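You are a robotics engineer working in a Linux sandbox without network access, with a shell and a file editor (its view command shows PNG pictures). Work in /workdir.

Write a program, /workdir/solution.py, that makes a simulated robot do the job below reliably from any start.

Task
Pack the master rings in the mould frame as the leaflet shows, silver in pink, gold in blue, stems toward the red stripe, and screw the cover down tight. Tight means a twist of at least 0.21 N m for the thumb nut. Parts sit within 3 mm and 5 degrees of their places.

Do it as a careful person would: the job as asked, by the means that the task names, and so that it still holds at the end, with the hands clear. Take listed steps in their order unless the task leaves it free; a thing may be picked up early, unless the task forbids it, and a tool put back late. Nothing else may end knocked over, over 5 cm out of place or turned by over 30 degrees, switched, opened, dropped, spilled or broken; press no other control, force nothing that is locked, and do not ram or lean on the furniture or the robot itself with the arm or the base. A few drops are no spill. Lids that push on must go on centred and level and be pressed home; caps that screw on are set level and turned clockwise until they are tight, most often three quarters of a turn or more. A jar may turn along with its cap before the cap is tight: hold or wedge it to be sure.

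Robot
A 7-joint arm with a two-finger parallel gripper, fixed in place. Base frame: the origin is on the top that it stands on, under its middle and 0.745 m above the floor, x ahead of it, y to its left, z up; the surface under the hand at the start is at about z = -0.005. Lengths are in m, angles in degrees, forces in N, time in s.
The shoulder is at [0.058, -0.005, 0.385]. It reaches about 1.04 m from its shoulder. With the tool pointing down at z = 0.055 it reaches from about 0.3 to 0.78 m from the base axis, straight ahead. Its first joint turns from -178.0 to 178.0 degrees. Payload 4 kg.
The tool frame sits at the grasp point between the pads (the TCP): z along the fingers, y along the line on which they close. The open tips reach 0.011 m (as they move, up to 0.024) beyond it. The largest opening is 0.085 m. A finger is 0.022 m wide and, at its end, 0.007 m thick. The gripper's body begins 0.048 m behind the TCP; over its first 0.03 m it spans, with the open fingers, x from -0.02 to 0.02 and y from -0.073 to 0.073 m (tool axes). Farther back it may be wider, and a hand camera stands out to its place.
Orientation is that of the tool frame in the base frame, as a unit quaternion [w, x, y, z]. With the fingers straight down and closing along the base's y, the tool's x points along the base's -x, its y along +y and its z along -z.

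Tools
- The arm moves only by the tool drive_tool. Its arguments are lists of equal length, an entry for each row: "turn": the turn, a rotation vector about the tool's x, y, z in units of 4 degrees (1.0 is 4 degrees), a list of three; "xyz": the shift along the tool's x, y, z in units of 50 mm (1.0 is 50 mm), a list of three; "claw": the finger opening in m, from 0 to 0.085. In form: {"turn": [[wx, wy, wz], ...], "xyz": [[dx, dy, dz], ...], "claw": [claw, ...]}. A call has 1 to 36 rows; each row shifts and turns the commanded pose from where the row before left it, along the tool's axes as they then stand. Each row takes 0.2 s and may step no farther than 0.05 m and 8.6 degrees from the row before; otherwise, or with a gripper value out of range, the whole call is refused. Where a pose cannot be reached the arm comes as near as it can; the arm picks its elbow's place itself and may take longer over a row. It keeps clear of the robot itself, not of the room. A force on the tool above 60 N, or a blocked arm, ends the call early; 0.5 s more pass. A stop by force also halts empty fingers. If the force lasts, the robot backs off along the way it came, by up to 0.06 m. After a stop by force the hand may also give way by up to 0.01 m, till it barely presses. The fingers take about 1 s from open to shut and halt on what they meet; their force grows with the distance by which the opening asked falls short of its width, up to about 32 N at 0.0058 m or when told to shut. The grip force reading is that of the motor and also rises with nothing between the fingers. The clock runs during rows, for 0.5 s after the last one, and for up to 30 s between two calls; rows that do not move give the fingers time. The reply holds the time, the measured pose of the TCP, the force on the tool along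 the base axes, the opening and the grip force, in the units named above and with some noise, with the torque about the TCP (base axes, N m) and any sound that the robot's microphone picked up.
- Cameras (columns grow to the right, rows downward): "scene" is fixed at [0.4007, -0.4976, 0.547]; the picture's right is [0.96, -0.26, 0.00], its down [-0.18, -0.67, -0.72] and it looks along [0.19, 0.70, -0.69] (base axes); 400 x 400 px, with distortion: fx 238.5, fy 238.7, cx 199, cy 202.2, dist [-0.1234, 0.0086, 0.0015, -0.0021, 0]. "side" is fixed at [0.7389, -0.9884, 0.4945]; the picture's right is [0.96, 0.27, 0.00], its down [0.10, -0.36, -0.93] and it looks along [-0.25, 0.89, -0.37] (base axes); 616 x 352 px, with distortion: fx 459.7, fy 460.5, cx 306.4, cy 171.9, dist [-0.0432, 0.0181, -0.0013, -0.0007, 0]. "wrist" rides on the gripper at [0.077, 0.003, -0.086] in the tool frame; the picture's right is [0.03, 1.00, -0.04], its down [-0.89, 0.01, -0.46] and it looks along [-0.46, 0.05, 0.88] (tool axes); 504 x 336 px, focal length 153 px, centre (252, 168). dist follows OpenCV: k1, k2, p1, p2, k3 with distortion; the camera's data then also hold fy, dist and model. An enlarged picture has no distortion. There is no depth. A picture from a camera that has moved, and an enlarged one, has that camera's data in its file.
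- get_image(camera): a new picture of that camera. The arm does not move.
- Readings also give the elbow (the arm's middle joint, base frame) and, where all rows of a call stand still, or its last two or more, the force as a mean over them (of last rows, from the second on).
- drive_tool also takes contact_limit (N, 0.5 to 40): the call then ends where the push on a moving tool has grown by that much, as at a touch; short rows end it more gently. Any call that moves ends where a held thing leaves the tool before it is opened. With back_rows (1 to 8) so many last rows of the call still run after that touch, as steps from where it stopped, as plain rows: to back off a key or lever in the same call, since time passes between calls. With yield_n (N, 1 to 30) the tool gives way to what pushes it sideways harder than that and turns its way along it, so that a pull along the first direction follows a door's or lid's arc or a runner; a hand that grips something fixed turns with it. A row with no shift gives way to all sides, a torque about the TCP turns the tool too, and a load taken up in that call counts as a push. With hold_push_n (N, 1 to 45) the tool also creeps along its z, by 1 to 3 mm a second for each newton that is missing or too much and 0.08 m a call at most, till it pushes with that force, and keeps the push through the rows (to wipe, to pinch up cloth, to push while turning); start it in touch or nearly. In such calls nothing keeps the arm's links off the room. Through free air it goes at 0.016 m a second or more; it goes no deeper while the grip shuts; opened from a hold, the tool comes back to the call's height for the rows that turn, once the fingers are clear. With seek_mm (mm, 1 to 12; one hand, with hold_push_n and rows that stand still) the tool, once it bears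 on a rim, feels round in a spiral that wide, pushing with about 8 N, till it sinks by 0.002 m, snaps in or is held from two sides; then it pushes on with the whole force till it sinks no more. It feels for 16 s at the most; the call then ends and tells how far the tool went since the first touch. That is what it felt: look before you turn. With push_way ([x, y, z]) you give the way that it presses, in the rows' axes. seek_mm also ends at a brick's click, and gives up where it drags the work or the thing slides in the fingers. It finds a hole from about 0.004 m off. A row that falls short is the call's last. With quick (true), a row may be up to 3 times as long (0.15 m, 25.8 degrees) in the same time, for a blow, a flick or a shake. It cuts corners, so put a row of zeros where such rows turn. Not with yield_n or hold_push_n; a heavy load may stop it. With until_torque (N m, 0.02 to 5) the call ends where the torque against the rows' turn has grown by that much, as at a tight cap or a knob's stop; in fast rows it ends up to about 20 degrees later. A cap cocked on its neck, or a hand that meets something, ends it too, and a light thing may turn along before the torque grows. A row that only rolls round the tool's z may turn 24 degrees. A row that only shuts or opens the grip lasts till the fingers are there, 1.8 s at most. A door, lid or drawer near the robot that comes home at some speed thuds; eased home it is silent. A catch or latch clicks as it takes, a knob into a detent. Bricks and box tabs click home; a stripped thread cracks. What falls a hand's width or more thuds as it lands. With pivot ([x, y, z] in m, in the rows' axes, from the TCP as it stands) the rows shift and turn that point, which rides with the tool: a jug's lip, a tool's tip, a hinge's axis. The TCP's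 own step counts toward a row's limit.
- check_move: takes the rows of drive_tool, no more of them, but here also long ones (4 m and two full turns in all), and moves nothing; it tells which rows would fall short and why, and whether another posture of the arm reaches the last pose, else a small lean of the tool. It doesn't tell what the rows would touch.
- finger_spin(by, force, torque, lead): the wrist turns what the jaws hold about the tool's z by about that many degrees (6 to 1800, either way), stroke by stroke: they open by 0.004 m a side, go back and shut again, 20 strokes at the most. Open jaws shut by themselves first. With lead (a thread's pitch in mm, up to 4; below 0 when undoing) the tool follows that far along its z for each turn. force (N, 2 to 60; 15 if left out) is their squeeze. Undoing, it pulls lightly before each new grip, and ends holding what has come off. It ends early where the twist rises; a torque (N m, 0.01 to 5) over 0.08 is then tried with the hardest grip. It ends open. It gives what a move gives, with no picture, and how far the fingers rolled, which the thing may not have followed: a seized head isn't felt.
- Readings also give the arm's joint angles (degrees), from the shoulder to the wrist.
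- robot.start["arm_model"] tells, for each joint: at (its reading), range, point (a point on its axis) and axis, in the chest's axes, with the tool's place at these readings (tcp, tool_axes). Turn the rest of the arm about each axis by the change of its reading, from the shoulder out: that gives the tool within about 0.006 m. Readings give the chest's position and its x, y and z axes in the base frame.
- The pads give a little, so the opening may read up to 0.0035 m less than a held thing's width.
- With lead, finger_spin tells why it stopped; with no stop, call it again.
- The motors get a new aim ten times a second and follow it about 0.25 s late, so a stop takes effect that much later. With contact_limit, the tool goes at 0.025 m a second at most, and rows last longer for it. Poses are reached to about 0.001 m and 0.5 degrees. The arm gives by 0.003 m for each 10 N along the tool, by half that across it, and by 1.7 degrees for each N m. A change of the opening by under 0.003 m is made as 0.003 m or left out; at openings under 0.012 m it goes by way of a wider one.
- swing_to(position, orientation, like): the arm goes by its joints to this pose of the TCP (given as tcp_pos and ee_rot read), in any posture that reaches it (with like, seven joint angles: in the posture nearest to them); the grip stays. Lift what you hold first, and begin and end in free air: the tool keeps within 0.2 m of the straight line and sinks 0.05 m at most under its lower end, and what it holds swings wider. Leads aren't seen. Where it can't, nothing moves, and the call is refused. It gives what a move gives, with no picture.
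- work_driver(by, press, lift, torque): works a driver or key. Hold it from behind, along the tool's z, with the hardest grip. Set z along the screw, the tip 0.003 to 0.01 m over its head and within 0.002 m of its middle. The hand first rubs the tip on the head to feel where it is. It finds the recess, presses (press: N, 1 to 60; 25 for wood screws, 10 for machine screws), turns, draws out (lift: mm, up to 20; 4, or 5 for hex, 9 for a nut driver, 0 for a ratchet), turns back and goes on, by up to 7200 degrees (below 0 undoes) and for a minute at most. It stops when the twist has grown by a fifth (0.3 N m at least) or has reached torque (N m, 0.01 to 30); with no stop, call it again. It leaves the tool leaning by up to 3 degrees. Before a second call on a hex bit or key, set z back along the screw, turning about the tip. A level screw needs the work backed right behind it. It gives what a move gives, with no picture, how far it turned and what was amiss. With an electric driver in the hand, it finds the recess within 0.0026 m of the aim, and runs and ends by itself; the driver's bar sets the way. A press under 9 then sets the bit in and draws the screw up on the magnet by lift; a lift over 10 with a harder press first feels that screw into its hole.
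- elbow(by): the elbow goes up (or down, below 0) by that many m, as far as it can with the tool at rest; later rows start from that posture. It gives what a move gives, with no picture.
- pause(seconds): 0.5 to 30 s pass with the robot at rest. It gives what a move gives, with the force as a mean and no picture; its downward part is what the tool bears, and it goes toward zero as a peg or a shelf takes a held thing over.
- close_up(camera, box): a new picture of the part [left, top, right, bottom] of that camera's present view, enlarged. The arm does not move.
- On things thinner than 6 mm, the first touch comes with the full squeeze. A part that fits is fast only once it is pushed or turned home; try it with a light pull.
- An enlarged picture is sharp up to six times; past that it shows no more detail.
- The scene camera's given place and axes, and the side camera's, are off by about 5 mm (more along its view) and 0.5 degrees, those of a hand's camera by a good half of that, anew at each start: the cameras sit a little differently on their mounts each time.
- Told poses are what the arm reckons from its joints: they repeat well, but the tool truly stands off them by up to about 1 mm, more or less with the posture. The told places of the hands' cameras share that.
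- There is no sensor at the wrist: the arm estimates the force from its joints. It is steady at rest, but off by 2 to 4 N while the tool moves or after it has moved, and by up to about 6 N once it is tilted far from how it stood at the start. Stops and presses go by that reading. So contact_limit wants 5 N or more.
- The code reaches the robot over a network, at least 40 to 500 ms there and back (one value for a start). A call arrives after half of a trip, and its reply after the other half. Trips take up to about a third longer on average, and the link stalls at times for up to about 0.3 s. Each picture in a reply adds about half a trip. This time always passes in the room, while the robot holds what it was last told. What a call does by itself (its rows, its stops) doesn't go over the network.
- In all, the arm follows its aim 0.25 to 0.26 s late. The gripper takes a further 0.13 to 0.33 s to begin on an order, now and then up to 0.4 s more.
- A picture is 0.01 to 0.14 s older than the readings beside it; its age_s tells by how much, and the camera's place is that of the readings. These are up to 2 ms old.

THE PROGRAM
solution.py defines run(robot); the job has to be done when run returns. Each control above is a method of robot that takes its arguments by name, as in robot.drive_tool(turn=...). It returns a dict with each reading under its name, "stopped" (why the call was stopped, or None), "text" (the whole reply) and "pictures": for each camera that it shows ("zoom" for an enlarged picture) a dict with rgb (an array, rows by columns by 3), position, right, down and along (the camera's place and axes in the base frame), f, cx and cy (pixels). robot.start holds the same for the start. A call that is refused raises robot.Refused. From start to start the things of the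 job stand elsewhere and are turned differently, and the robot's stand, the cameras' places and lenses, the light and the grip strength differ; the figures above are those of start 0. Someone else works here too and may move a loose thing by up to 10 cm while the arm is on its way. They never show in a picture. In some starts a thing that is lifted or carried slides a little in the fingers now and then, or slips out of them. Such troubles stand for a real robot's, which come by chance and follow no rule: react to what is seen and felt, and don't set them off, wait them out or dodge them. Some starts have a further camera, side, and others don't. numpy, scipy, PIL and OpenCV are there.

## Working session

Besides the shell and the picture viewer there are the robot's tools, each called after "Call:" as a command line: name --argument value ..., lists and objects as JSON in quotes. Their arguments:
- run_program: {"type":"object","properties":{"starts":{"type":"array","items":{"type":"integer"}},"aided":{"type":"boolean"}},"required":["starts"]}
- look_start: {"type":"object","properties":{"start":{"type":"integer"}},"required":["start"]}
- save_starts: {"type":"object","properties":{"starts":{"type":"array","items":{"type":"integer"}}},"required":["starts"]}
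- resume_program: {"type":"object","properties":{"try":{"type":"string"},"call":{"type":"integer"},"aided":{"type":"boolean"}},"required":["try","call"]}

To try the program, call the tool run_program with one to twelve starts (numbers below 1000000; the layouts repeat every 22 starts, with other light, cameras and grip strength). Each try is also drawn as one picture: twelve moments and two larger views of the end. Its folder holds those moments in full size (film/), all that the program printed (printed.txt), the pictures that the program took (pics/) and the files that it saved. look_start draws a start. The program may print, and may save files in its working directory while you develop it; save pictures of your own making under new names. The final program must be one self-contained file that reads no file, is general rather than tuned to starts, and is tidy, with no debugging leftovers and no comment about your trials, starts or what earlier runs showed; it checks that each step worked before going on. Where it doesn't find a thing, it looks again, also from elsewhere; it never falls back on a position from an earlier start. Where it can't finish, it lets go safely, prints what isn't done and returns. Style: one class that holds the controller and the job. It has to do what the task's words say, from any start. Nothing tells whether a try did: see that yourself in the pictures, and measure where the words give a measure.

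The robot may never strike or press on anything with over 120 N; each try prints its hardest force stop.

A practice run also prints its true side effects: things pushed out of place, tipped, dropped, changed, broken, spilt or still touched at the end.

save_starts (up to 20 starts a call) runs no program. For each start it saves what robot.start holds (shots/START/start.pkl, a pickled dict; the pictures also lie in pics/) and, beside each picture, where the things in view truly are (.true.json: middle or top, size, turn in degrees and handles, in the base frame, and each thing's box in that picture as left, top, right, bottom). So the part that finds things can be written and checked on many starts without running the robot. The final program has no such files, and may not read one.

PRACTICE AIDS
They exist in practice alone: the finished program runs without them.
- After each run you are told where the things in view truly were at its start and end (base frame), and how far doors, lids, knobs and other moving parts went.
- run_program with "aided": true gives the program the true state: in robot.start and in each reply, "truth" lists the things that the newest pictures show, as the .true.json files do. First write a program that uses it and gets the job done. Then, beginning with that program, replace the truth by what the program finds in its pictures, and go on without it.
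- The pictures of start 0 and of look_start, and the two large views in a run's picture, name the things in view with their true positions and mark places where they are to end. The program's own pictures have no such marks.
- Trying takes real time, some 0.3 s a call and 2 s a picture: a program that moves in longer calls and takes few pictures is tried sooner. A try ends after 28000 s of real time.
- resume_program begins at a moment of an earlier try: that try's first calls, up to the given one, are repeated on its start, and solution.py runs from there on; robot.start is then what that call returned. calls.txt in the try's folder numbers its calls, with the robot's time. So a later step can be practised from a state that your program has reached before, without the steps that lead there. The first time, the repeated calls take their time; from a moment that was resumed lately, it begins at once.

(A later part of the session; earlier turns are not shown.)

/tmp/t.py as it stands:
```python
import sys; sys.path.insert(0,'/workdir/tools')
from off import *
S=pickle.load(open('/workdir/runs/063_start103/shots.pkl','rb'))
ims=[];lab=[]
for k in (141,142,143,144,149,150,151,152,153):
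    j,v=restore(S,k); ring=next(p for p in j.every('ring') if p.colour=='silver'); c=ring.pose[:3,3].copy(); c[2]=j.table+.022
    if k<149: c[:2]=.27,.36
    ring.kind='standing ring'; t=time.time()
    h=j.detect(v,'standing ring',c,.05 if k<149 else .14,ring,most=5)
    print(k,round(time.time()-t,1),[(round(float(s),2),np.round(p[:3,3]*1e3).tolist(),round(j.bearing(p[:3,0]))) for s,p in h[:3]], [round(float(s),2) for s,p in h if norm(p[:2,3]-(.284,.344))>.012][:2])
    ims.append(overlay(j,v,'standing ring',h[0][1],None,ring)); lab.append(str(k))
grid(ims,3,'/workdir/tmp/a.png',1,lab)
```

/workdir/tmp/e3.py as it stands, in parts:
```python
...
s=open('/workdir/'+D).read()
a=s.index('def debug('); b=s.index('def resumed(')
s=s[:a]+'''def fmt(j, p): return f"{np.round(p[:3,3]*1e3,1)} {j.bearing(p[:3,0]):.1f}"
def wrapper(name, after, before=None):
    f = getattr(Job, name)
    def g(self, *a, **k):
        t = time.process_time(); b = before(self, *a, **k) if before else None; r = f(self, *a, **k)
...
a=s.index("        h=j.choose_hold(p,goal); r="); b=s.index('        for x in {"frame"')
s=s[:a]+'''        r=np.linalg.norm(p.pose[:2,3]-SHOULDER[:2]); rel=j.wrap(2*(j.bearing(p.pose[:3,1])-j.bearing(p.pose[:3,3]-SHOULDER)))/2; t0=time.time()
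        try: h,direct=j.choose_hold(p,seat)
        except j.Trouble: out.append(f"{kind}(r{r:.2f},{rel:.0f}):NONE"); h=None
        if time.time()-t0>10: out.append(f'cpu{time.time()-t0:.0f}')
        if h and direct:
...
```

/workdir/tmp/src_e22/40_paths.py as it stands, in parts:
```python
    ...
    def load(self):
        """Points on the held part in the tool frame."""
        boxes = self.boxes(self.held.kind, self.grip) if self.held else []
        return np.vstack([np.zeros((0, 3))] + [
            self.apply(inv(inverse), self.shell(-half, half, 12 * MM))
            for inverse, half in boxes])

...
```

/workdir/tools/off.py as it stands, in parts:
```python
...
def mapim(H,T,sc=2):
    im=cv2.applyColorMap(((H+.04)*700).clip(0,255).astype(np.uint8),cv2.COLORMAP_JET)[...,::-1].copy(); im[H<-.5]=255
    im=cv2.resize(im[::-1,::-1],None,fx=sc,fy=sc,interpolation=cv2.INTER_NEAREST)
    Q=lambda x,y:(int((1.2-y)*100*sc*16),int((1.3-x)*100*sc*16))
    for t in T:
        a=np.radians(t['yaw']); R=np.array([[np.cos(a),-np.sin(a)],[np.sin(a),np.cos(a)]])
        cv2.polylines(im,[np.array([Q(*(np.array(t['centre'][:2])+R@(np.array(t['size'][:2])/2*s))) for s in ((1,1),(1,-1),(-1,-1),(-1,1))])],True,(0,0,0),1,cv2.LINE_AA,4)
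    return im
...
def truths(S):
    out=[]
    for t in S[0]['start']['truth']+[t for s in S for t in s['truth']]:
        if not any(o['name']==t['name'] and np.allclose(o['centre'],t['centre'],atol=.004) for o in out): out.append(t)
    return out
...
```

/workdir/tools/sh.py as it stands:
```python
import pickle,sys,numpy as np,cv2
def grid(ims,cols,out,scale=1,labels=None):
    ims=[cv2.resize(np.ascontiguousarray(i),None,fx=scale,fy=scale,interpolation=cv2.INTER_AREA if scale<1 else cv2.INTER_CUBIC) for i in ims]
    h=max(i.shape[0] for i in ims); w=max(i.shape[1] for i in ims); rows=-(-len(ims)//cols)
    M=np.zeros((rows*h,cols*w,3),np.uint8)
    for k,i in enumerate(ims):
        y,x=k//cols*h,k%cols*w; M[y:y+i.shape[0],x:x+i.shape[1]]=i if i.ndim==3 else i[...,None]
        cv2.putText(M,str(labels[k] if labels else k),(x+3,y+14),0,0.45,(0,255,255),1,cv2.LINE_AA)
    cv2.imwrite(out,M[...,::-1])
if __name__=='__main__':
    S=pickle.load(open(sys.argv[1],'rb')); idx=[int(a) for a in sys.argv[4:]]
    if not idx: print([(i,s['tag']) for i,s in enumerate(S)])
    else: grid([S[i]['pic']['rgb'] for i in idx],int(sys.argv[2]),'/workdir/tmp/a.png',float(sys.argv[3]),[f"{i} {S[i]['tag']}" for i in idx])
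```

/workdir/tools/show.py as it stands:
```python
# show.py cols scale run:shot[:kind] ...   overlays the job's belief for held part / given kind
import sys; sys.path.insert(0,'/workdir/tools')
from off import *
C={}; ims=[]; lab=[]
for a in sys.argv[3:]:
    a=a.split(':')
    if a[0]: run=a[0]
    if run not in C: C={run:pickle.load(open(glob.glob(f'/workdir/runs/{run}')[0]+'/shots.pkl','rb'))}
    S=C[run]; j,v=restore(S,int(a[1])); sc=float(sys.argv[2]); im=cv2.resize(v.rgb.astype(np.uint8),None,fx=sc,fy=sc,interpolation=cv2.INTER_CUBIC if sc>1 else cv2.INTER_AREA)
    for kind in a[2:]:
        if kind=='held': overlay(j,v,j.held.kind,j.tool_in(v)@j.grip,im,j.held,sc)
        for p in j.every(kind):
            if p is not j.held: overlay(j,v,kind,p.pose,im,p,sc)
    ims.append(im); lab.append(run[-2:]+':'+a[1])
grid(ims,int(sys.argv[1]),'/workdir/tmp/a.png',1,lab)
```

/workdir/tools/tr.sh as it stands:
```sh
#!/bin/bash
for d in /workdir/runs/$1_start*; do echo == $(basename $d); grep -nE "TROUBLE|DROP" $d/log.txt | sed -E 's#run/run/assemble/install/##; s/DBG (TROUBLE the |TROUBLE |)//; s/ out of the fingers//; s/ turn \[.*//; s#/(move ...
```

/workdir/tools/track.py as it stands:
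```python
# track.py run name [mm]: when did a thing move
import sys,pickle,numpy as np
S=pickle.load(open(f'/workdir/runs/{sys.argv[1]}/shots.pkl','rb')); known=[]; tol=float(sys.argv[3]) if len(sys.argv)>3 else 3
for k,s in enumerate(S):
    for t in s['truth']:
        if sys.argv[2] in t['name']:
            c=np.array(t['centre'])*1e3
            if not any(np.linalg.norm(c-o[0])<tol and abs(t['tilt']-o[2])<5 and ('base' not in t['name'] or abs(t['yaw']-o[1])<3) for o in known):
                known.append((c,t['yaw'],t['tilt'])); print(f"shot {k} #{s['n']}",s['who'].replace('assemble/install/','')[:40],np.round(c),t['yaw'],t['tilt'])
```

Call:
run_program --starts '[119,123,124,125,126,127]' --aided true

```text
start 119: the program ran to its end; ended at 2036 s after 1274 calls; force stops 0; side effects: none; picture: runs/075_start119/film.png
truly, at the start (base frame, m): mould clamp base middle [0.325, 0.03, 0.022], turned -38.0 degrees; double mould frame middle [0.226, 0.25, 0.005], turned -12.0 degrees; cover plate middle [0.295, -0.161, 0.009], turned -46.0 degrees; guide pin middle [0.432, -0.072, 0.019], turned 51.0 degrees; rubber bed middle [0.324, 0.498, 0.002], turned -166.0 degrees; master ring middle [0.406, 0.096, 0.02], turned -52.0 degrees; rubber pad middle [0.014, 0.313, 0.01], turned -27.0 degrees; guide pin middle [0.448, -0.106, 0.019], turned 26.0 degrees; rubber bed middle [0.174, -0.069, 0.002], turned 48.0 degrees; master ring middle [0.37, 0.151, 0.02], turned -57.0 degrees; rubber pad middle [0.646, -0.112, 0.01], turned -39.0 degrees; thumb nut middle [0.579, -0.035, 0.003], turned -21.0 degrees; thumb nut middle [0.589, -0.209, 0.003], turned -45.0 degrees; scrap tray middle [0.624, -0.363, 0.008], turned -31.0 degrees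; pin block middle [0.458, -0.128, 0.004], turned -66.0 degrees; wind guard middle [0.708, -0.528, 0.065], turned -30.0 degrees
truly, at the end (base frame, m): mould clamp base middle [0.325, 0.03, 0.022], turned -38.0 degrees; double mould frame middle [0.325, 0.03, 0.018], turned -38.0 degrees; cover plate middle [0.326, 0.031, 0.04], turned -38.0 degrees; guide pin middle [0.347, 0.059, 0.021], turned 56.0 degrees; rubber bed middle [0.301, 0.049, 0.015], turned -38.0 degrees; master ring middle [0.3, 0.048, 0.017], turned -37.0 degrees; guide pin middle [0.303, 0.002, 0.021], turned -175.0 degrees; rubber bed middle [0.349, 0.012, 0.015], turned -38.0 degrees; master ring middle [0.348, 0.01, 0.017], turned -38.0 degrees; rubber pad middle [0.349, 0.011, 0.024], turned 142.0 degrees; thumb nut middle [0.383, -0.015, 0.039], turned -43.0 degrees; thumb nut middle [0.267, 0.076, 0.039], turned -30.0 degrees; ring rest middle [0.399, 0.132, 0.009], turned -57.0 degrees; wooden block middle [0.014, 0.313, 0.002], turned -27.0 degrees; pin block middle [0.458, -0.128, 0.004], turned -66.0 degrees; leaflet middle [0.548, 0.24, 0.123], turned -46.0 degrees
The mould is packed, and both nuts are tight.
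real 2478 cpu 202 MB 519

start 123: the program ran to its end; ended at 2304 s after 1100 calls; force stops 0; side effects: none; picture: runs/075_start123/film.png
truly, at the start (base frame, m): mould clamp base middle [0.509, -0.001, 0.025], turned 109.0 degrees; double mould frame middle [0.281, 0.149, 0.007], turned 8.0 degrees; cover plate middle [0.745, 0.08, 0.011], turned -177.0 degrees; guide pin middle [0.566, 0.193, 0.021], turned -59.0 degrees; rubber bed middle [0.048, 0.334, 0.003], turned -98.0 degrees; master ring middle [0.441, 0.189, 0.021], turned -25.0 degrees; rubber pad middle [0.161, 0.343, 0.012], turned 24.0 degrees; guide pin middle [0.604, 0.205, 0.021], turned -79.0 degrees; rubber bed middle [0.243, 0.012, 0.003], turned 49.0 degrees; master ring middle [0.495, 0.168, 0.021], turned -21.0 degrees; rubber pad middle [0.749, 0.389, 0.012], turned -26.0 degrees; thumb nut middle [0.615, 0.353, 0.005], turned -4.0 degrees; thumb nut middle [0.669, 0.32, 0.005], turned -150.0 degrees; leaflet middle [0.436, 0.487, 0.139], turned 1.0 degrees; ring rest middle [0.473, 0.191, 0.01], turned -21.0 degrees; pin block middle [0.628, 0.213, 0.005], turned 18.0 degrees
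truly, at the end (base frame, m): mould clamp base middle [0.509, -0.001, 0.025], turned 109.0 degrees; double mould frame middle [0.508, -0.002, 0.021], turned 109.0 degrees; cover plate middle [0.509, -0.002, 0.043], turned 108.0 degrees; guide pin middle [0.544, 0.01, 0.023], turned -42.0 degrees; rubber bed middle [0.517, -0.032, 0.017], turned 109.0 degrees; master ring middle [0.52, -0.032, 0.02], turned 108.0 degrees; rubber pad middle [0.518, -0.032, 0.026], turned -71.0 degrees; guide pin middle [0.472, -0.014, 0.023], turned -72.0 degrees; rubber bed middle [0.498, 0.03, 0.017], turned 109.0 degrees; master ring middle [0.499, 0.03, 0.02], turned 108.0 degrees; rubber pad middle [0.497, 0.029, 0.026], turned 109.0 degrees; thumb nut middle [0.533, -0.075, 0.042], turned 177.0 degrees; thumb nut middle [0.484, 0.072, 0.042], turned 65.0 degrees; ring rest middle [0.474, 0.191, 0.01], turned -21.0 degrees; pin block middle [0.628, 0.213, 0.005], turned 18.0 degrees
The mould is packed, and both nuts are tight.
real 2866 cpu 181 MB 520

start 124: the program ran to its end; ended at 2104 s after 1135 calls; force stops 0; side effects: none; picture: runs/075_start124/film.png
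truly, at the start (base frame, m): mould clamp base middle [0.475, 0.064, 0.025], turned 106.0 degrees; double mould frame middle [0.775, 0.066, 0.006], turned -7.0 degrees; cover plate middle [0.225, 0.112, 0.01], turned -173.0 degrees; guide pin middle [0.649, 0.286, 0.021], turned 164.0 degrees; rubber bed middle [0.324, 0.32, 0.003], turned -167.0 degrees; master ring middle [0.46, 0.287, 0.021], turned -16.0 degrees; rubber pad middle [0.154, 0.277, 0.012], turned 11.0 degrees; guide pin middle [0.69, 0.28, 0.021], turned -148.0 degrees; rubber bed middle [0.16, 0.371, 0.003], turned 102.0 degrees; master ring middle [0.515, 0.272, 0.021], turned -26.0 degrees; rubber pad middle [0.866, 0.188, 0.012], turned 18.0 degrees; thumb nut middle [0.669, 0.17, 0.004], turned 139.0 degrees; thumb nut middle [0.61, 0.256, 0.004], turned 156.0 degrees
truly, at the end (base frame, m): mould clamp base middle [0.475, 0.064, 0.025], turned 106.0 degrees; double mould frame middle [0.475, 0.063, 0.021], turned 106.0 degrees; cover plate middle [0.474, 0.063, 0.044], turned 106.0 degrees; guide pin middle [0.438, 0.052, 0.023], turned 166.0 degrees; rubber bed middle [0.484, 0.031, 0.017], turned 107.0 degrees; master ring middle [0.487, 0.031, 0.02], turned 106.0 degrees; rubber pad middle [0.484, 0.031, 0.027], turned -73.0 degrees; guide pin middle [0.512, 0.074, 0.023], turned -134.0 degrees; rubber bed middle [0.465, 0.095, 0.017], turned 106.0 degrees; master ring middle [0.467, 0.095, 0.02], turned 106.0 degrees; rubber pad middle [0.465, 0.094, 0.027], turned -74.0 degrees; thumb nut middle [0.453, 0.14, 0.043], turned 6.0 degrees; thumb nut middle [0.498, -0.013, 0.043], turned 4.0 degrees; ring rest middle [0.493, 0.293, 0.009], turned -16.0 degrees
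The mould is packed, and both nuts are tight.
real 2563 cpu 187 MB 519

start 125: the program ran to its end; ended at 2058 s after 1325 calls; force stops 0; side effects: none; picture: runs/075_start125/film.png
truly, at the start (base frame, m): mould clamp base middle [0.221, 0.414, 0.02], turned -113.0 degrees; double mould frame middle [0.186, 0.203, 0.002], turned -17.0 degrees; cover plate middle [0.134, 0.663, 0.006], turned -77.0 degrees; guide pin middle [0.323, 0.25, 0.016], turned 162.0 degrees; rubber bed middle [0.257, 0.604, -0.001], turned -74.0 degrees; master ring middle [0.358, 0.461, 0.017], turned -91.0 degrees; rubber pad middle [0.242, 0.778, 0.008], turned -70.0 degrees; guide pin middle [0.328, 0.211, 0.016], turned 55.0 degrees; rubber bed middle [0.541, 0.694, -0.001], turned -112.0 degrees; master ring middle [0.358, 0.402, 0.017], turned -90.0 degrees; rubber pad middle [0.323, 0.049, 0.008], turned -91.0 degrees; thumb nut middle [0.302, 0.093, 0.0], turned 152.0 degrees; thumb nut middle [0.378, 0.25, 0.0], turned -71.0 degrees
truly, at the end (base frame, m): mould clamp base middle [0.22, 0.415, 0.02], turned -113.0 degrees; double mould frame middle [0.219, 0.414, 0.016], turned 67.0 degrees; cover plate middle [0.134, 0.663, 0.006], turned -77.0 degrees; guide pin middle [0.255, 0.4, 0.018], turned -113.0 degrees; rubber bed middle [0.232, 0.444, 0.012], turned -113.0 degrees; master ring middle [0.23, 0.444, 0.015], turned -112.0 degrees; rubber pad middle [0.232, 0.444, 0.022], turned -113.0 degrees; guide pin middle [0.185, 0.429, 0.018], turned 127.0 degrees; rubber bed middle [0.206, 0.384, 0.012], turned -113.0 degrees; master ring middle [0.204, 0.385, 0.015], turned -111.0 degrees; rubber pad middle [0.267, 0.608, 0.06],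 turned 29.0 degrees; thumb nut middle [0.302, 0.093, 0.0], turned 152.0 degrees; thumb nut middle [0.349, 0.201, 0.0], turned -99.0 degrees; scrap tray middle [0.211, -0.104, 0.005], turned -99.0 degrees; snuffer cap middle [0.049, -0.335, 0.082], turned -63.0 degrees; wind guard middle [0.049, -0.335, 0.062], turned -63.0 degrees
Not done: the pad slipped out of the fingers; not in place: blue pad, cover, nut, nut.
real 1763 cpu 235 MB 544

start 126: the program ran to its end; ended at 2228 s after 1285 calls; force stops 0; side effects: none; picture: runs/075_start126/film.png
truly, at the start (base frame, m): mould clamp base middle [0.364, -0.134, 0.019], turned 119.0 degrees; double mould frame middle [0.208, 0.09, 0.0], turned -40.0 degrees; cover plate middle [0.512, -0.417, 0.004], turned 53.0 degrees; guide pin middle [0.582, -0.253, 0.015], turned -82.0 degrees; rubber bed middle [0.365, 0.343, -0.003], turned -131.0 degrees; master ring middle [0.506, -0.038, 0.014], turned 7.0 degrees; rubber pad middle [0.384, 0.219, 0.006], turned -43.0 degrees; guide pin middle [0.605, -0.285, 0.015], turned 118.0 degrees; rubber bed middle [0.648, -0.134, -0.003], turned 47.0 degrees; master ring middle [0.572, -0.029, 0.014], turned 15.0 degrees; rubber pad middle [0.825, -0.228, 0.006], turned -59.0 degrees; thumb nut middle [0.822, -0.35, -0.002], turned 95.0 degrees; thumb nut middle [0.67, -0.161, 0.01], turned -114.0 degrees
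truly, at the end (base frame, m): mould clamp base middle [0.364, -0.134, 0.019], turned 119.0 degrees; double mould frame middle [0.364, -0.135, 0.014], turned -61.0 degrees; cover plate middle [0.365, -0.134, 0.037], turned -61.0 degrees; guide pin middle [0.331, -0.153, 0.017], turned -121.0 degrees; rubber bed middle [0.38, -0.163, 0.011], turned 119.0 degrees; master ring middle [0.382, -0.162, 0.013], turned 119.0 degrees; rubber pad middle [0.379, -0.164, 0.02], turned -61.0 degrees; guide pin middle [0.397, -0.116, 0.017], turned 89.0 degrees; rubber bed middle [0.349, -0.107, 0.011], turned 119.0 degrees; master ring middle [0.351, -0.106, 0.013], turned 119.0 degrees; rubber pad middle [0.348, -0.107, 0.02], turned -61.0 degrees; thumb nut middle [0.327, -0.066, 0.036], turned 18.0 degrees; thumb nut middle [0.401, -0.202, 0.036], turned 148.0 degrees; pin block middle [0.619, -0.305, -0.001], turned -55.0 degrees; ring rest middle [0.537, -0.019, 0.003], turned 7.0 degrees; wooden block middle [0.825, -0.228, -0.003], turned -59.0 degrees
The mould is packed, and both nuts are tight.
real 2443 cpu 207 MB 519

start 127: the program ran to its end; ended at 2028 s after 1158 calls; force stops 0; side effects: none; picture: runs/075_start127/film.png
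truly, at the start (base frame, m): mould clamp base middle [0.497, 0.109, 0.021], turned -176.0 degrees; double mould frame middle [0.322, 0.311, 0.003], turned 24.0 degrees; cover plate middle [0.779, 0.083, 0.007], turned -125.0 degrees; guide pin middle [0.628, 0.329, 0.017], turned 39.0 degrees; rubber bed middle [0.142, 0.496, 0.0], turned -43.0 degrees; master ring middle [0.48, 0.386, 0.018], turned -36.0 degrees; rubber pad middle [0.145, 0.34, 0.008], turned -37.0 degrees; guide pin middle [0.665, 0.314, 0.017], turned 101.0 degrees; rubber bed middle [-0.014, 0.49, 0.0], turned -24.0 degrees; master ring middle [0.531, 0.352, 0.018], turned -32.0 degrees; rubber pad middle [0.886, 0.301, 0.008], turned 12.0 degrees; thumb nut middle [0.755, 0.419, 0.001], turned 53.0 degrees; thumb nut middle [0.65, 0.108, 0.001], turned -101.0 degrees
truly, at the end (base frame, m): mould clamp base middle [0.497, 0.109, 0.021], turned -176.0 degrees; double mould frame middle [0.497, 0.109, 0.017], turned 4.0 degrees; cover plate middle [0.497, 0.109, 0.04], turned -176.0 degrees; guide pin middle [0.5, 0.071, 0.019], turned 42.0 degrees; rubber bed middle [0.529, 0.112, 0.013], turned -176.0 degrees; master ring middle [0.529, 0.113, 0.016], turned -175.0 degrees; rubber pad middle [0.529, 0.112, 0.023], turned 5.0 degrees; guide pin middle [0.494, 0.146, 0.019], turned 120.0 degrees; rubber bed middle [0.464, 0.107, 0.013], turned -176.0 degrees; master ring middle [0.464, 0.109, 0.016], turned -175.0 degrees; rubber pad middle [0.465, 0.107, 0.023], turned 5.0 degrees; thumb nut middle [0.574, 0.115, 0.039], turned -61.0 degrees; thumb nut middle [0.419, 0.103, 0.039], turned -137.0 degrees; pin block middle [0.687, 0.304, 0.002], turned -23.0 degrees; ring rest middle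 [0.514, 0.381, 0.006], turned -32.0 degrees
The mould is packed, and both nuts are tight.
real 2396 cpu 188 MB 519
```

```bash
cd /workdir && export OMP_NUM_THREADS=1; tools/tr.sh 075 | grep -v '^$' | cut -c1-90; python tools/track.py 075_start125 'rubber pad' | tail -8; n=$(grep -n 'TROUBLE the pad slipped' runs/075_start125/log.txt | tail -1 | cut -d: -f1); sed -n "$((n-7)),$((n+3))p" runs/075_start125/log.txt | sed 's/assemble.install.//; s/ M \[[^]]*\]//' | cut -c1-190
```

```text
== 075_start119
636:bed slipped place/feel
864:pad slipped place/close_in/face/try_travel/swing
917:pad slipped place/close_in/face/try_travel
1311:nut slipped pick/lift
== 075_start123
== 075_start124
520:bed slipped place/feel
== 075_start125
577:hand did not arrive (stopped in row 7: the arm was blocked (hand on something outside)
635:hand did not arrive (it fell short) pick/close_in/try_travel/arrive
689:fingers do not get round the bed pick
893:ring is not where it was pick/close_in +1016
1252:frame is not where it was place/close_in
1302:pad slipped find_again/set_aside/travel/try_travel
== 075_start126
513:bed slipped place/close_in/face/try_travel
1253:nut is not where it was pick/close_in
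== 075_start127
546:bed slipped place/feel
shot 205 #994 find_again/inspect/sight/look [377. 301. 209.] 22.0 15
shot 206 #1000 find_again/inspect/sight/look [126. 291. 394.] 23.0 15
shot 207 #1005 find_again/inspect/sight/look [318. 486. 349.] 23.0 15
shot 208 #1007 find_again/inspect/sight/look [210. 329. 207.] 23.0 15
shot 209 #1009 find_again/inspect/sight/look [371. 304. 190.] 23.0 15
shot 210 #1015 find_again/inspect/sight/look [121. 291. 413.] 23.0 15
shot 211 #1020 find_again/inspect/sight/look [320. 492. 368.] 23.0 14
shot 212 #1028 find_again/inspect/sight/look [267. 608.  60.] 29.0 15
#1019 t1698.4 find_again/inspect/face/try_travel 2  [311.5 499.7 393. ] q [61 25 -3 79  0 62 51] F [1.2, 1.8, -2.0] gap 44.9 10.5 
#1020 shot 211 find_again/inspect/sight/look
DBG sight base None r0.140 NONE TRUE [-0.8 -0.3 -0.5] yaw 0.4 tilt 0/0 cpu 0.2
#1021 t1700.1 find_again/set_aside/travel/try_travel 2  [311.4 499.8 393.3] q [61 25 -3 79  0 62 51] F [1.1, 1.8, -2.0] gap 44.9 10.5 
#1022 t1702.8 find_again/set_aside/travel/try_travel/swing 0  [248.9 618.2  94.6] q [72 64 -2 58  2 58 46] F [2.4, 1.5, -2.2] gap 44.9 10.5 
#1023 t1704.0 find_again/set_aside/travel/try_travel/swing/rest 0 {'seconds': 0.5} [249.2 617.9  94.2] q [72 64 -2 58  2 58 46] F [2.2, 1.5, -2.4] gap 44.9 11.1 
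#1024 t1705.8 find_again/set_aside/travel/try_travel 3  [248.9 618.1  60.5] q [72 67 -2 57  3 56 46] F [1.5, 0.0, 0.2] gap 41.6 0.1 stopped in row 3: the held thing left the tool; the comman
DBG TROUBLE the pad slipped out of the fingers run/run/find_again/set_aside/travel/try_travel/follow/note
#1025 t1707.3 withdraw/set_claw 2  [249.3 618.1  60.6] q [72 67 -2 57  2 56 46] F [1.8, 0.1, -0.4] gap 50.8 0.1 
#1026 t1709.4 withdraw/lift 7  [248.9 618.1 113.5] q [72 63 -2 57  3 60 46] F [1.0, -0.2, -1.9] gap 50.8 0.1 
#1027 t1713.2 find_again/inspect/face/try_travel 9  [227.8 384.4 184.5] q [ 64  32  -2 110   2  38  46] F [2.2, -0.3, -1.4] gap 50.8 0.1 
```

```bash
cd /workdir && export OMP_NUM_THREADS=1; sed -n "1195,1262p" runs/075_start125/log.txt | grep -E 'DBG|shot' | sed 's/assemble.install.//; s/ M \[[^]]*\]//; s/ cpu.*//' | cut -c1-130|tail -22;  python tools/show.py 3 0.8 075_start125:201 :202 :203 :204 :206 :212
```

```text
DBG sight frame None r0.015 [219.9 414.2  25. ] -113.4 [ 1. nan  1.  1.]
DBG confirm pad [ 0.8 -0.7  0. ] TRUE [0.6 0.5 0.6] yaw -0.6 tilt 0/0
DBG choose_hold pad yaw -90 tilt 0 direct True side (90, -15)
#961 shot 197 fetch/pick/close_in/sight/look
DBG sight pad blue r0.015 [324.1  43.5  12.1] 84.4 [1.]
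#963 shot 198 fetch/pick/close_in/sight/look
DBG sight pad blue r0.015 [324.1  43.1  11. ] 84.4 [1.]
DBG measure pad [323.8  43.3  10.7] 84.4 True TRUE [-0.3 -0.2  0.7] yaw -0.4 tilt 0/0
DBG close_in pad [323.9  43.2  10.7] 84.4 TRUE [-0.2 -0.1  0.7] yaw -0.4 tilt 0/0
#974 shot 199 place/check_grip/look
DBG check_grip pad d [-0.2  0.  -0. ] [-0.  -0.2  0.3] TRUE [-0.5  0.  -1. ] yaw -0.3 tilt 0/0
#980 shot 200 place/close_in/sight/look
DBG sight frame None r0.015 NONE TRUE [ 0.6 -0.8  0.4] yaw 0.4 tilt 0/0
#982 shot 201 place/close_in/inspect/sight/look
DBG sight frame None r0.015 NONE TRUE [ 0.6 -0.8  0.4] yaw 0.4 tilt 0/0
#984 shot 202 place/close_in/inspect/sight/look
DBG sight frame None r0.015 NONE TRUE [ 0.6 -0.8  0.4] yaw 0.4 tilt 0/0
DBG TROUBLE the frame is not where it was run/run/place/close_in
#987 shot 203 find_again/inspect/sight/look
DBG sight base None r0.020 NONE TRUE [-0.8 -0.3 -0.5] yaw 0.4 tilt 0/0
#989 shot 204 find_again/inspect/sight/look
DBG sight base None r0.020 [220.2 415.4   6.2] -112.7 [0.78 0.81  nan 0.5 ]
```

View /workdir/tmp/a.png

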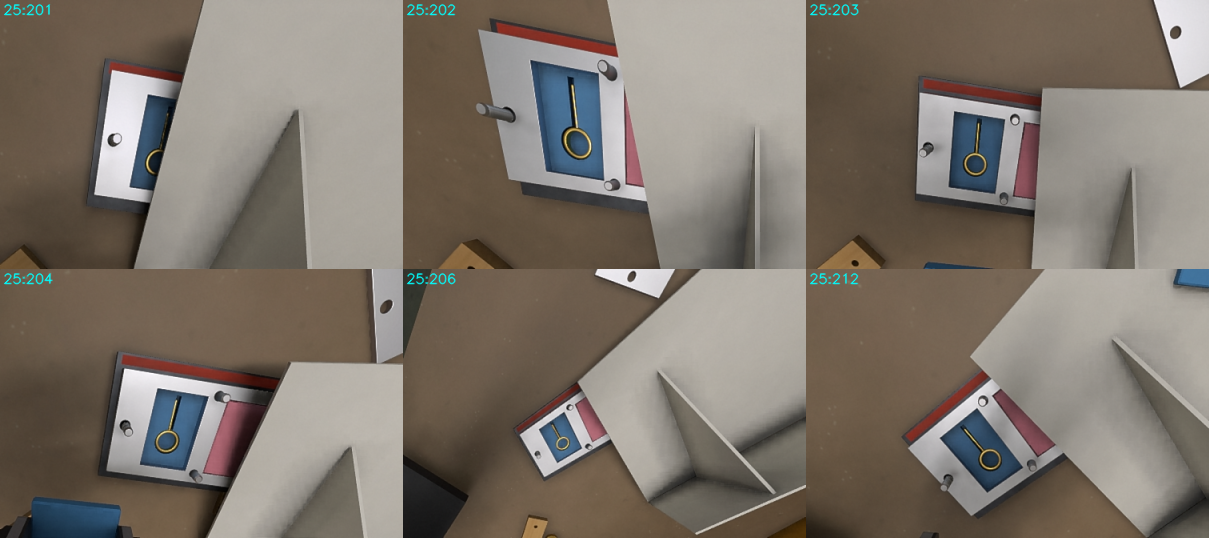

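```bash
cd /workdir && export OMP_NUM_THREADS=1; python tools/track.py 075_start125 'leaflet' | tail -8; for r in 566,577 628,635; do sed -n "${r}p" runs/075_start125/log.txt | sed 's/assemble.install.//; s/ M \[[^]]*\]//; s/ cpu.*//; s/fetch.pick.//' | cut -c1-170; done; cat > tmp/t2.py <<'E'
import sys; sys.path.insert(0,'/workdir/tools')
from off import *
S=pickle.load(open('/workdir/runs/075_start125/shots.pkl','rb'))
k0=[i for i,s in enumerate(S) if 'install' in s['who']][0]
T=truths(S[:k0]); print([(t['name'],t['centre'],t['size'],t['yaw']) for t in T if t['size'][2]>.05])
im=mapim(S[0]['heights'],T,5)[150:750,50:700]
sc=cv2.resize(S[0]['start']['pictures']['scene']['rgb'],(600,600))
cv2.imwrite('/workdir/tmp/a.png',np.hstack([im,sc])[...,::-1])
E
python tmp/t2.py
```

```text
shot 16 #38 assemble/take_stock/search/survey/sweep/ [ 414. -343.  123.] -91.0 0
shot 44 #96 assemble/take_stock/search/survey/sweep/ [524. 415. 123.] -90.0 0
shot 124 #476 find_again/inspect/sight/look [490. 481. 123.] -122.0 0
shot 131 #520 find_again/inspect/sight/look [473. 428. 123.] -130.0 0
shot 137 #561 find_again/inspect/sight/look [472. 420. 123.] -130.0 0
shot 149 #637 fetch/pick/close_in/sight/look [470. 410. 123.] -131.0 0
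shot 200 #980 place/close_in/sight/look [318. 557.  57.] -109.0 103
shot 202 #984 place/close_in/inspect/sight/look [353. 619.  52.] -105.0 105
DBG sight frame None r0.015 [220.1 414.5  25. ] -113.5 [ 1. nan  1.  1.]
DBG confirm bed [-0.2  0.2  0. ] TRUE [-0.4  1.  -0.1] yaw 0.5 tilt 0/0
DBG choose_hold bed yaw 180 tilt 30 direct False side (0, 0)
#461 t745.7 set_claw 2  [176.5 437.3 110.3] q [ 75  44   0 105   0  32 -96] F [0.7, 0.7, -0.9] gap 83.5 0.1 
#462 t746.9 close_in/face/try_travel 2  [176.5 437.3 110.3] q [ 75  44   0 105   0  32 -96] F [0.8, 0.7, -1.0] gap 83.5 0.0 
#463 t753.4 close_in/face/try_travel/swing 0  [382.9 631.  148. ] q [59 53 -4 83 -2 15 10] F [1.1, 2.0, -0.8] gap 83.5 0.1 
#464 t754.6 close_in/face/try_travel/swing/rest 0 {'seconds': 0.5} [382.8 631.  148.2] q [59 53 -4 83 -2 15 10] F [1.1, 2.0, -0.9] gap 83.5 0.0 
#465 t755.7 close_in/face/try_travel 2  [382.4 632.3 147.9] q [59 53 -4 82 -2 15 10] F [1.2, 2.1, -0.4] gap 83.5 0.1 
#466 shot 123 close_in/sight/look
DBG sight bed blue r0.015 [540.2 693.9   5.7] -111.7 [1. 1. 1.]
#467 t758.6 close_in/try_travel 7  [520.4 720.6  83.6] q [57 77  0 39 -1 33 14] F [-3.1, 3.4, 2.0] gap 83.5 0.0 stopped in row 7: the arm was blocked (hand on something o
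DBG TROUBLE the hand did not arrive (stopped in row 7: the arm was blocked (hand on something outside); the commanded pose is now the measured one) run/run/close_in/try_t
#507 shot 130 close_in/sight/look
DBG sight bed blue r0.015 [553.2 712.7   5.5] -121.3 [0.65 1.   0.58]
#508 t825.1 close_in/try_travel 2  [342.4 654.5 191.7] q [ 71  51   0 103 -20 -30  10] F [1.6, 4.1, -2.1] gap 83.5 0.1 
#509 t827.1 close_in/try_travel/swing 0  [410.2 756.4 173.9] q [ 68  62   4  77 -10 -14   1] F [0.4, 4.7, -2.6] gap 83.5 0.1 
#510 t829.2 close_in/try_travel/swing 0  [491.7 812.6 164.3] q [ 66  73   9  50 -10   3   1] F [0.7, 4.3, -0.5] gap 83.5 0.0 
#511 t830.4 close_in/try_travel/swing/rest 0 {'seconds': 0.5} [491.4 812.6 164.2] q [ 66  73   9  50 -10   3   1] F [0.6, 4.4, -0.6] gap 83.5 0.0 
#512 t832.9 close_in/try_travel 9  [543.1 717.5  55.1] q [ 54  78  -4  63   1 -15   5] F [-9.1, 10.2, 6.1] gap 83.5 0.1 
DBG TROUBLE the hand did not arrive (it fell short) run/run/close_in/try_travel/arrive
[('mould clamp base', [0.221, 0.414, 0.02], [0.188, 0.123, 0.055], -113.0), ('leaflet', [0.414, -0.343, 0.123], [0.413, 0.189, 0.261], -91.0), ('new wick', [0.142, -0.542, 0.039], [0.02, 0.02, 0.079], -91.0), ('mould carton', [0.566, 0.066, 0.026], [0.129, 0.097, 0.067], -58.0), ('leaflet', [0.524, 0.415, 0.123], [0.413, 0.189, 0.261], -90.0), ('talc jar', [0.617, 0.84, 0.044], [0.084, 0.084, 0.103], -159.0)]
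```

View /workdir/tmp/a.png

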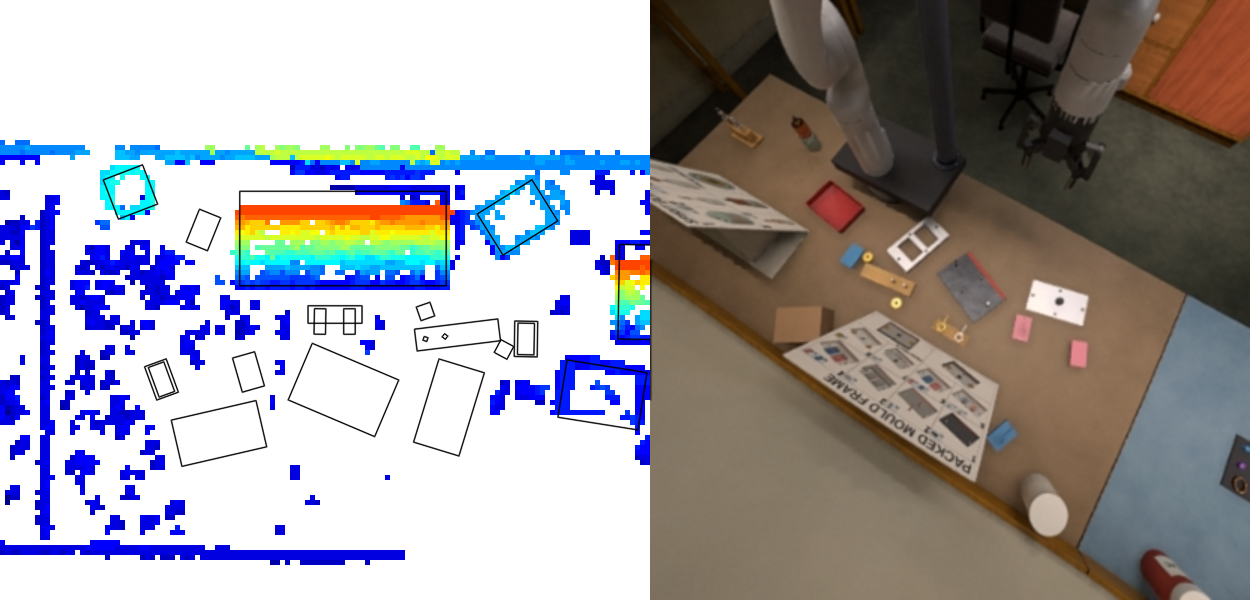

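```bash
cd /workdir; ls; wc -l src/*.py; cat tmp/t.py; cat tools/off.py
```

```text
__pycache__
build.sh
data
dev
pics
runs
shots
solution.py
src
start0
tmp
tools
   212 src/00_head.py
   154 src/10_shapes.py
   364 src/20_vision.py
   147 src/30_motion.py
   142 src/40_paths.py
   137 src/50_survey.py
   304 src/60_finding.py
   400 src/70_handling.py
   161 src/80_job.py
     4 src/99_run.py
  2025 total
import sys,re; sys.path.insert(0,'/workdir/tools')
from off import *
for run,ln,kind in (('073_start121',493,'frame'),('073_start119',844,'upturned bed')):
    L=open(f'/workdir/runs/{run}/log.txt').read().splitlines(); k=int(re.search(r'shot (\d+)','\n'.join(L[ln:]))[1])
    S=pickle.load(open(f'/workdir/runs/{run}/shots.pkl','rb')); 
    k0=[i for i,s in enumerate(S) if 'install' in s['who']][0]; j0,_=restore(S,k0)
    j,v=restore(S,k); j.heights=S[0]['heights']; j.map_room(.03); del S
    j.spots=[j.apply(p.pose, X*x*j.unit)[:2] for p in j0.parts for x in SPOTS.get(p.kind,())]
    part=[p for p in j.parts if p.kind==kind][0]
    seat=j.shift(*np.multiply(j.steps[0][2],j.unit))
    for n in range(3):
        t=time.time(); h,d=j.choose_hold(part,seat,n)
        tool=part.pose@h.pose; print('  ',h.side,d,f'w{h.width*1e3:.1f}',tool[:3,2],'risk',round(j.risk(tool,h.opening,j.scenery()),1),'strain',round(j.strain(tool),1),f'{time.time()-t:.0f}s')
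        if not d and n==0:
            old=part.kind; part.kind=h.kind; part.origin=tool@h.grip; j.held,j.grip,j.width,j.gap,j.tool=part,h.grip,h.width,h.width,j.above(tool,.035); c=j.clearing(); print('      ->',c is not None and (c[:3,3],c[:3,2]),f'{time.time()-t:.0f}s'); j.held=None; part.kind=old
import sys,glob,pickle,time; sys.path.insert(0,'/workdir/tools')
import numpy as np, cv2
from sh import grid
np.set_printoptions(suppress=True,precision=3,linewidth=180)
ns={}; exec(compile(''.join(open(f).read() for f in sorted(glob.glob('/workdir/src/[0-8]*.py'))),'sol','exec'),ns); globals().update({k:v for k,v in ns.items() if not k.startswith('__')})
def blank(S):
    return Job(SimpleNamespace(start=S[0]['start']))
def restore(S,k):
    j=blank(S); vars(j).update(pickle.loads(S[k]['state'])); j.tool=S[k]['T']; j.joints=S[k]['q']; return j,dev(j,S[k])
def mapim(H,T,sc=2):
    im=cv2.applyColorMap(((H+.04)*700).clip(0,255).astype(np.uint8),cv2.COLORMAP_JET)[...,::-1].copy(); im[H<-.5]=255
    im=cv2.resize(im[::-1,::-1],None,fx=sc,fy=sc,interpolation=cv2.INTER_NEAREST)
    Q=lambda x,y:(int((1.2-y)*100*sc*16),int((1.3-x)*100*sc*16))
    for t in T:
        a=np.radians(t['yaw']); R=np.array([[np.cos(a),-np.sin(a)],[np.sin(a),np.cos(a)]])
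        cv2.polylines(im,[np.array([Q(*(np.array(t['centre'][:2])+R@(np.array(t['size'][:2])/2*s))) for s in ((1,1),(1,-1),(-1,-1),(-1,1))])],True,(0,0,0),1,cv2.LINE_AA,4)
    return im
def dev(j,s):
    j.gap=s['gap']; return j.develop(s['pic'])
def overlay(j,v,kind,pose,im=None,part=None,sc=1):
    if im is None: im=cv2.resize(v.rgb.astype(np.uint8),None,fx=sc,fy=sc,interpolation=cv2.INTER_CUBIC)
    m=j.match_edges(v,kind,pose,j.blockers(v,part),3)
    for u,s,d in zip(j.project(v,j.apply(pose,m.model*j.unit)),m.seen,m.miss):
        if abs(u).max()<2000: cv2.circle(im,tuple((((u+.5)*sc-.5)*16).astype(int)),9,((0,255,0) if d<1.3 else (255,0,0)) if s else (0,0,255),-1,cv2.LINE_AA,4)
    return im
NAME={'base':'mould clamp base','frame':'double mould frame','cover':'cover plate','bed':'rubber bed','pad':'rubber pad','ring':'master ring','pin':'guide pin','nut':'thumb nut','block':'pin block'}
def truths(S):
    out=[]
    for t in S[0]['start']['truth']+[t for s in S for t in s['truth']]:
        if not any(o['name']==t['name'] and np.allclose(o['centre'],t['centre'],atol=.004) for o in out): out.append(t)
    return out
def txy(t):
    c=np.array(t['centre'][:2])
    if t['name']=='master ring': a=np.radians(t['yaw']); c=c+np.array([-np.sin(a),np.cos(a)])*t['size'][1]*.279
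    return c
```

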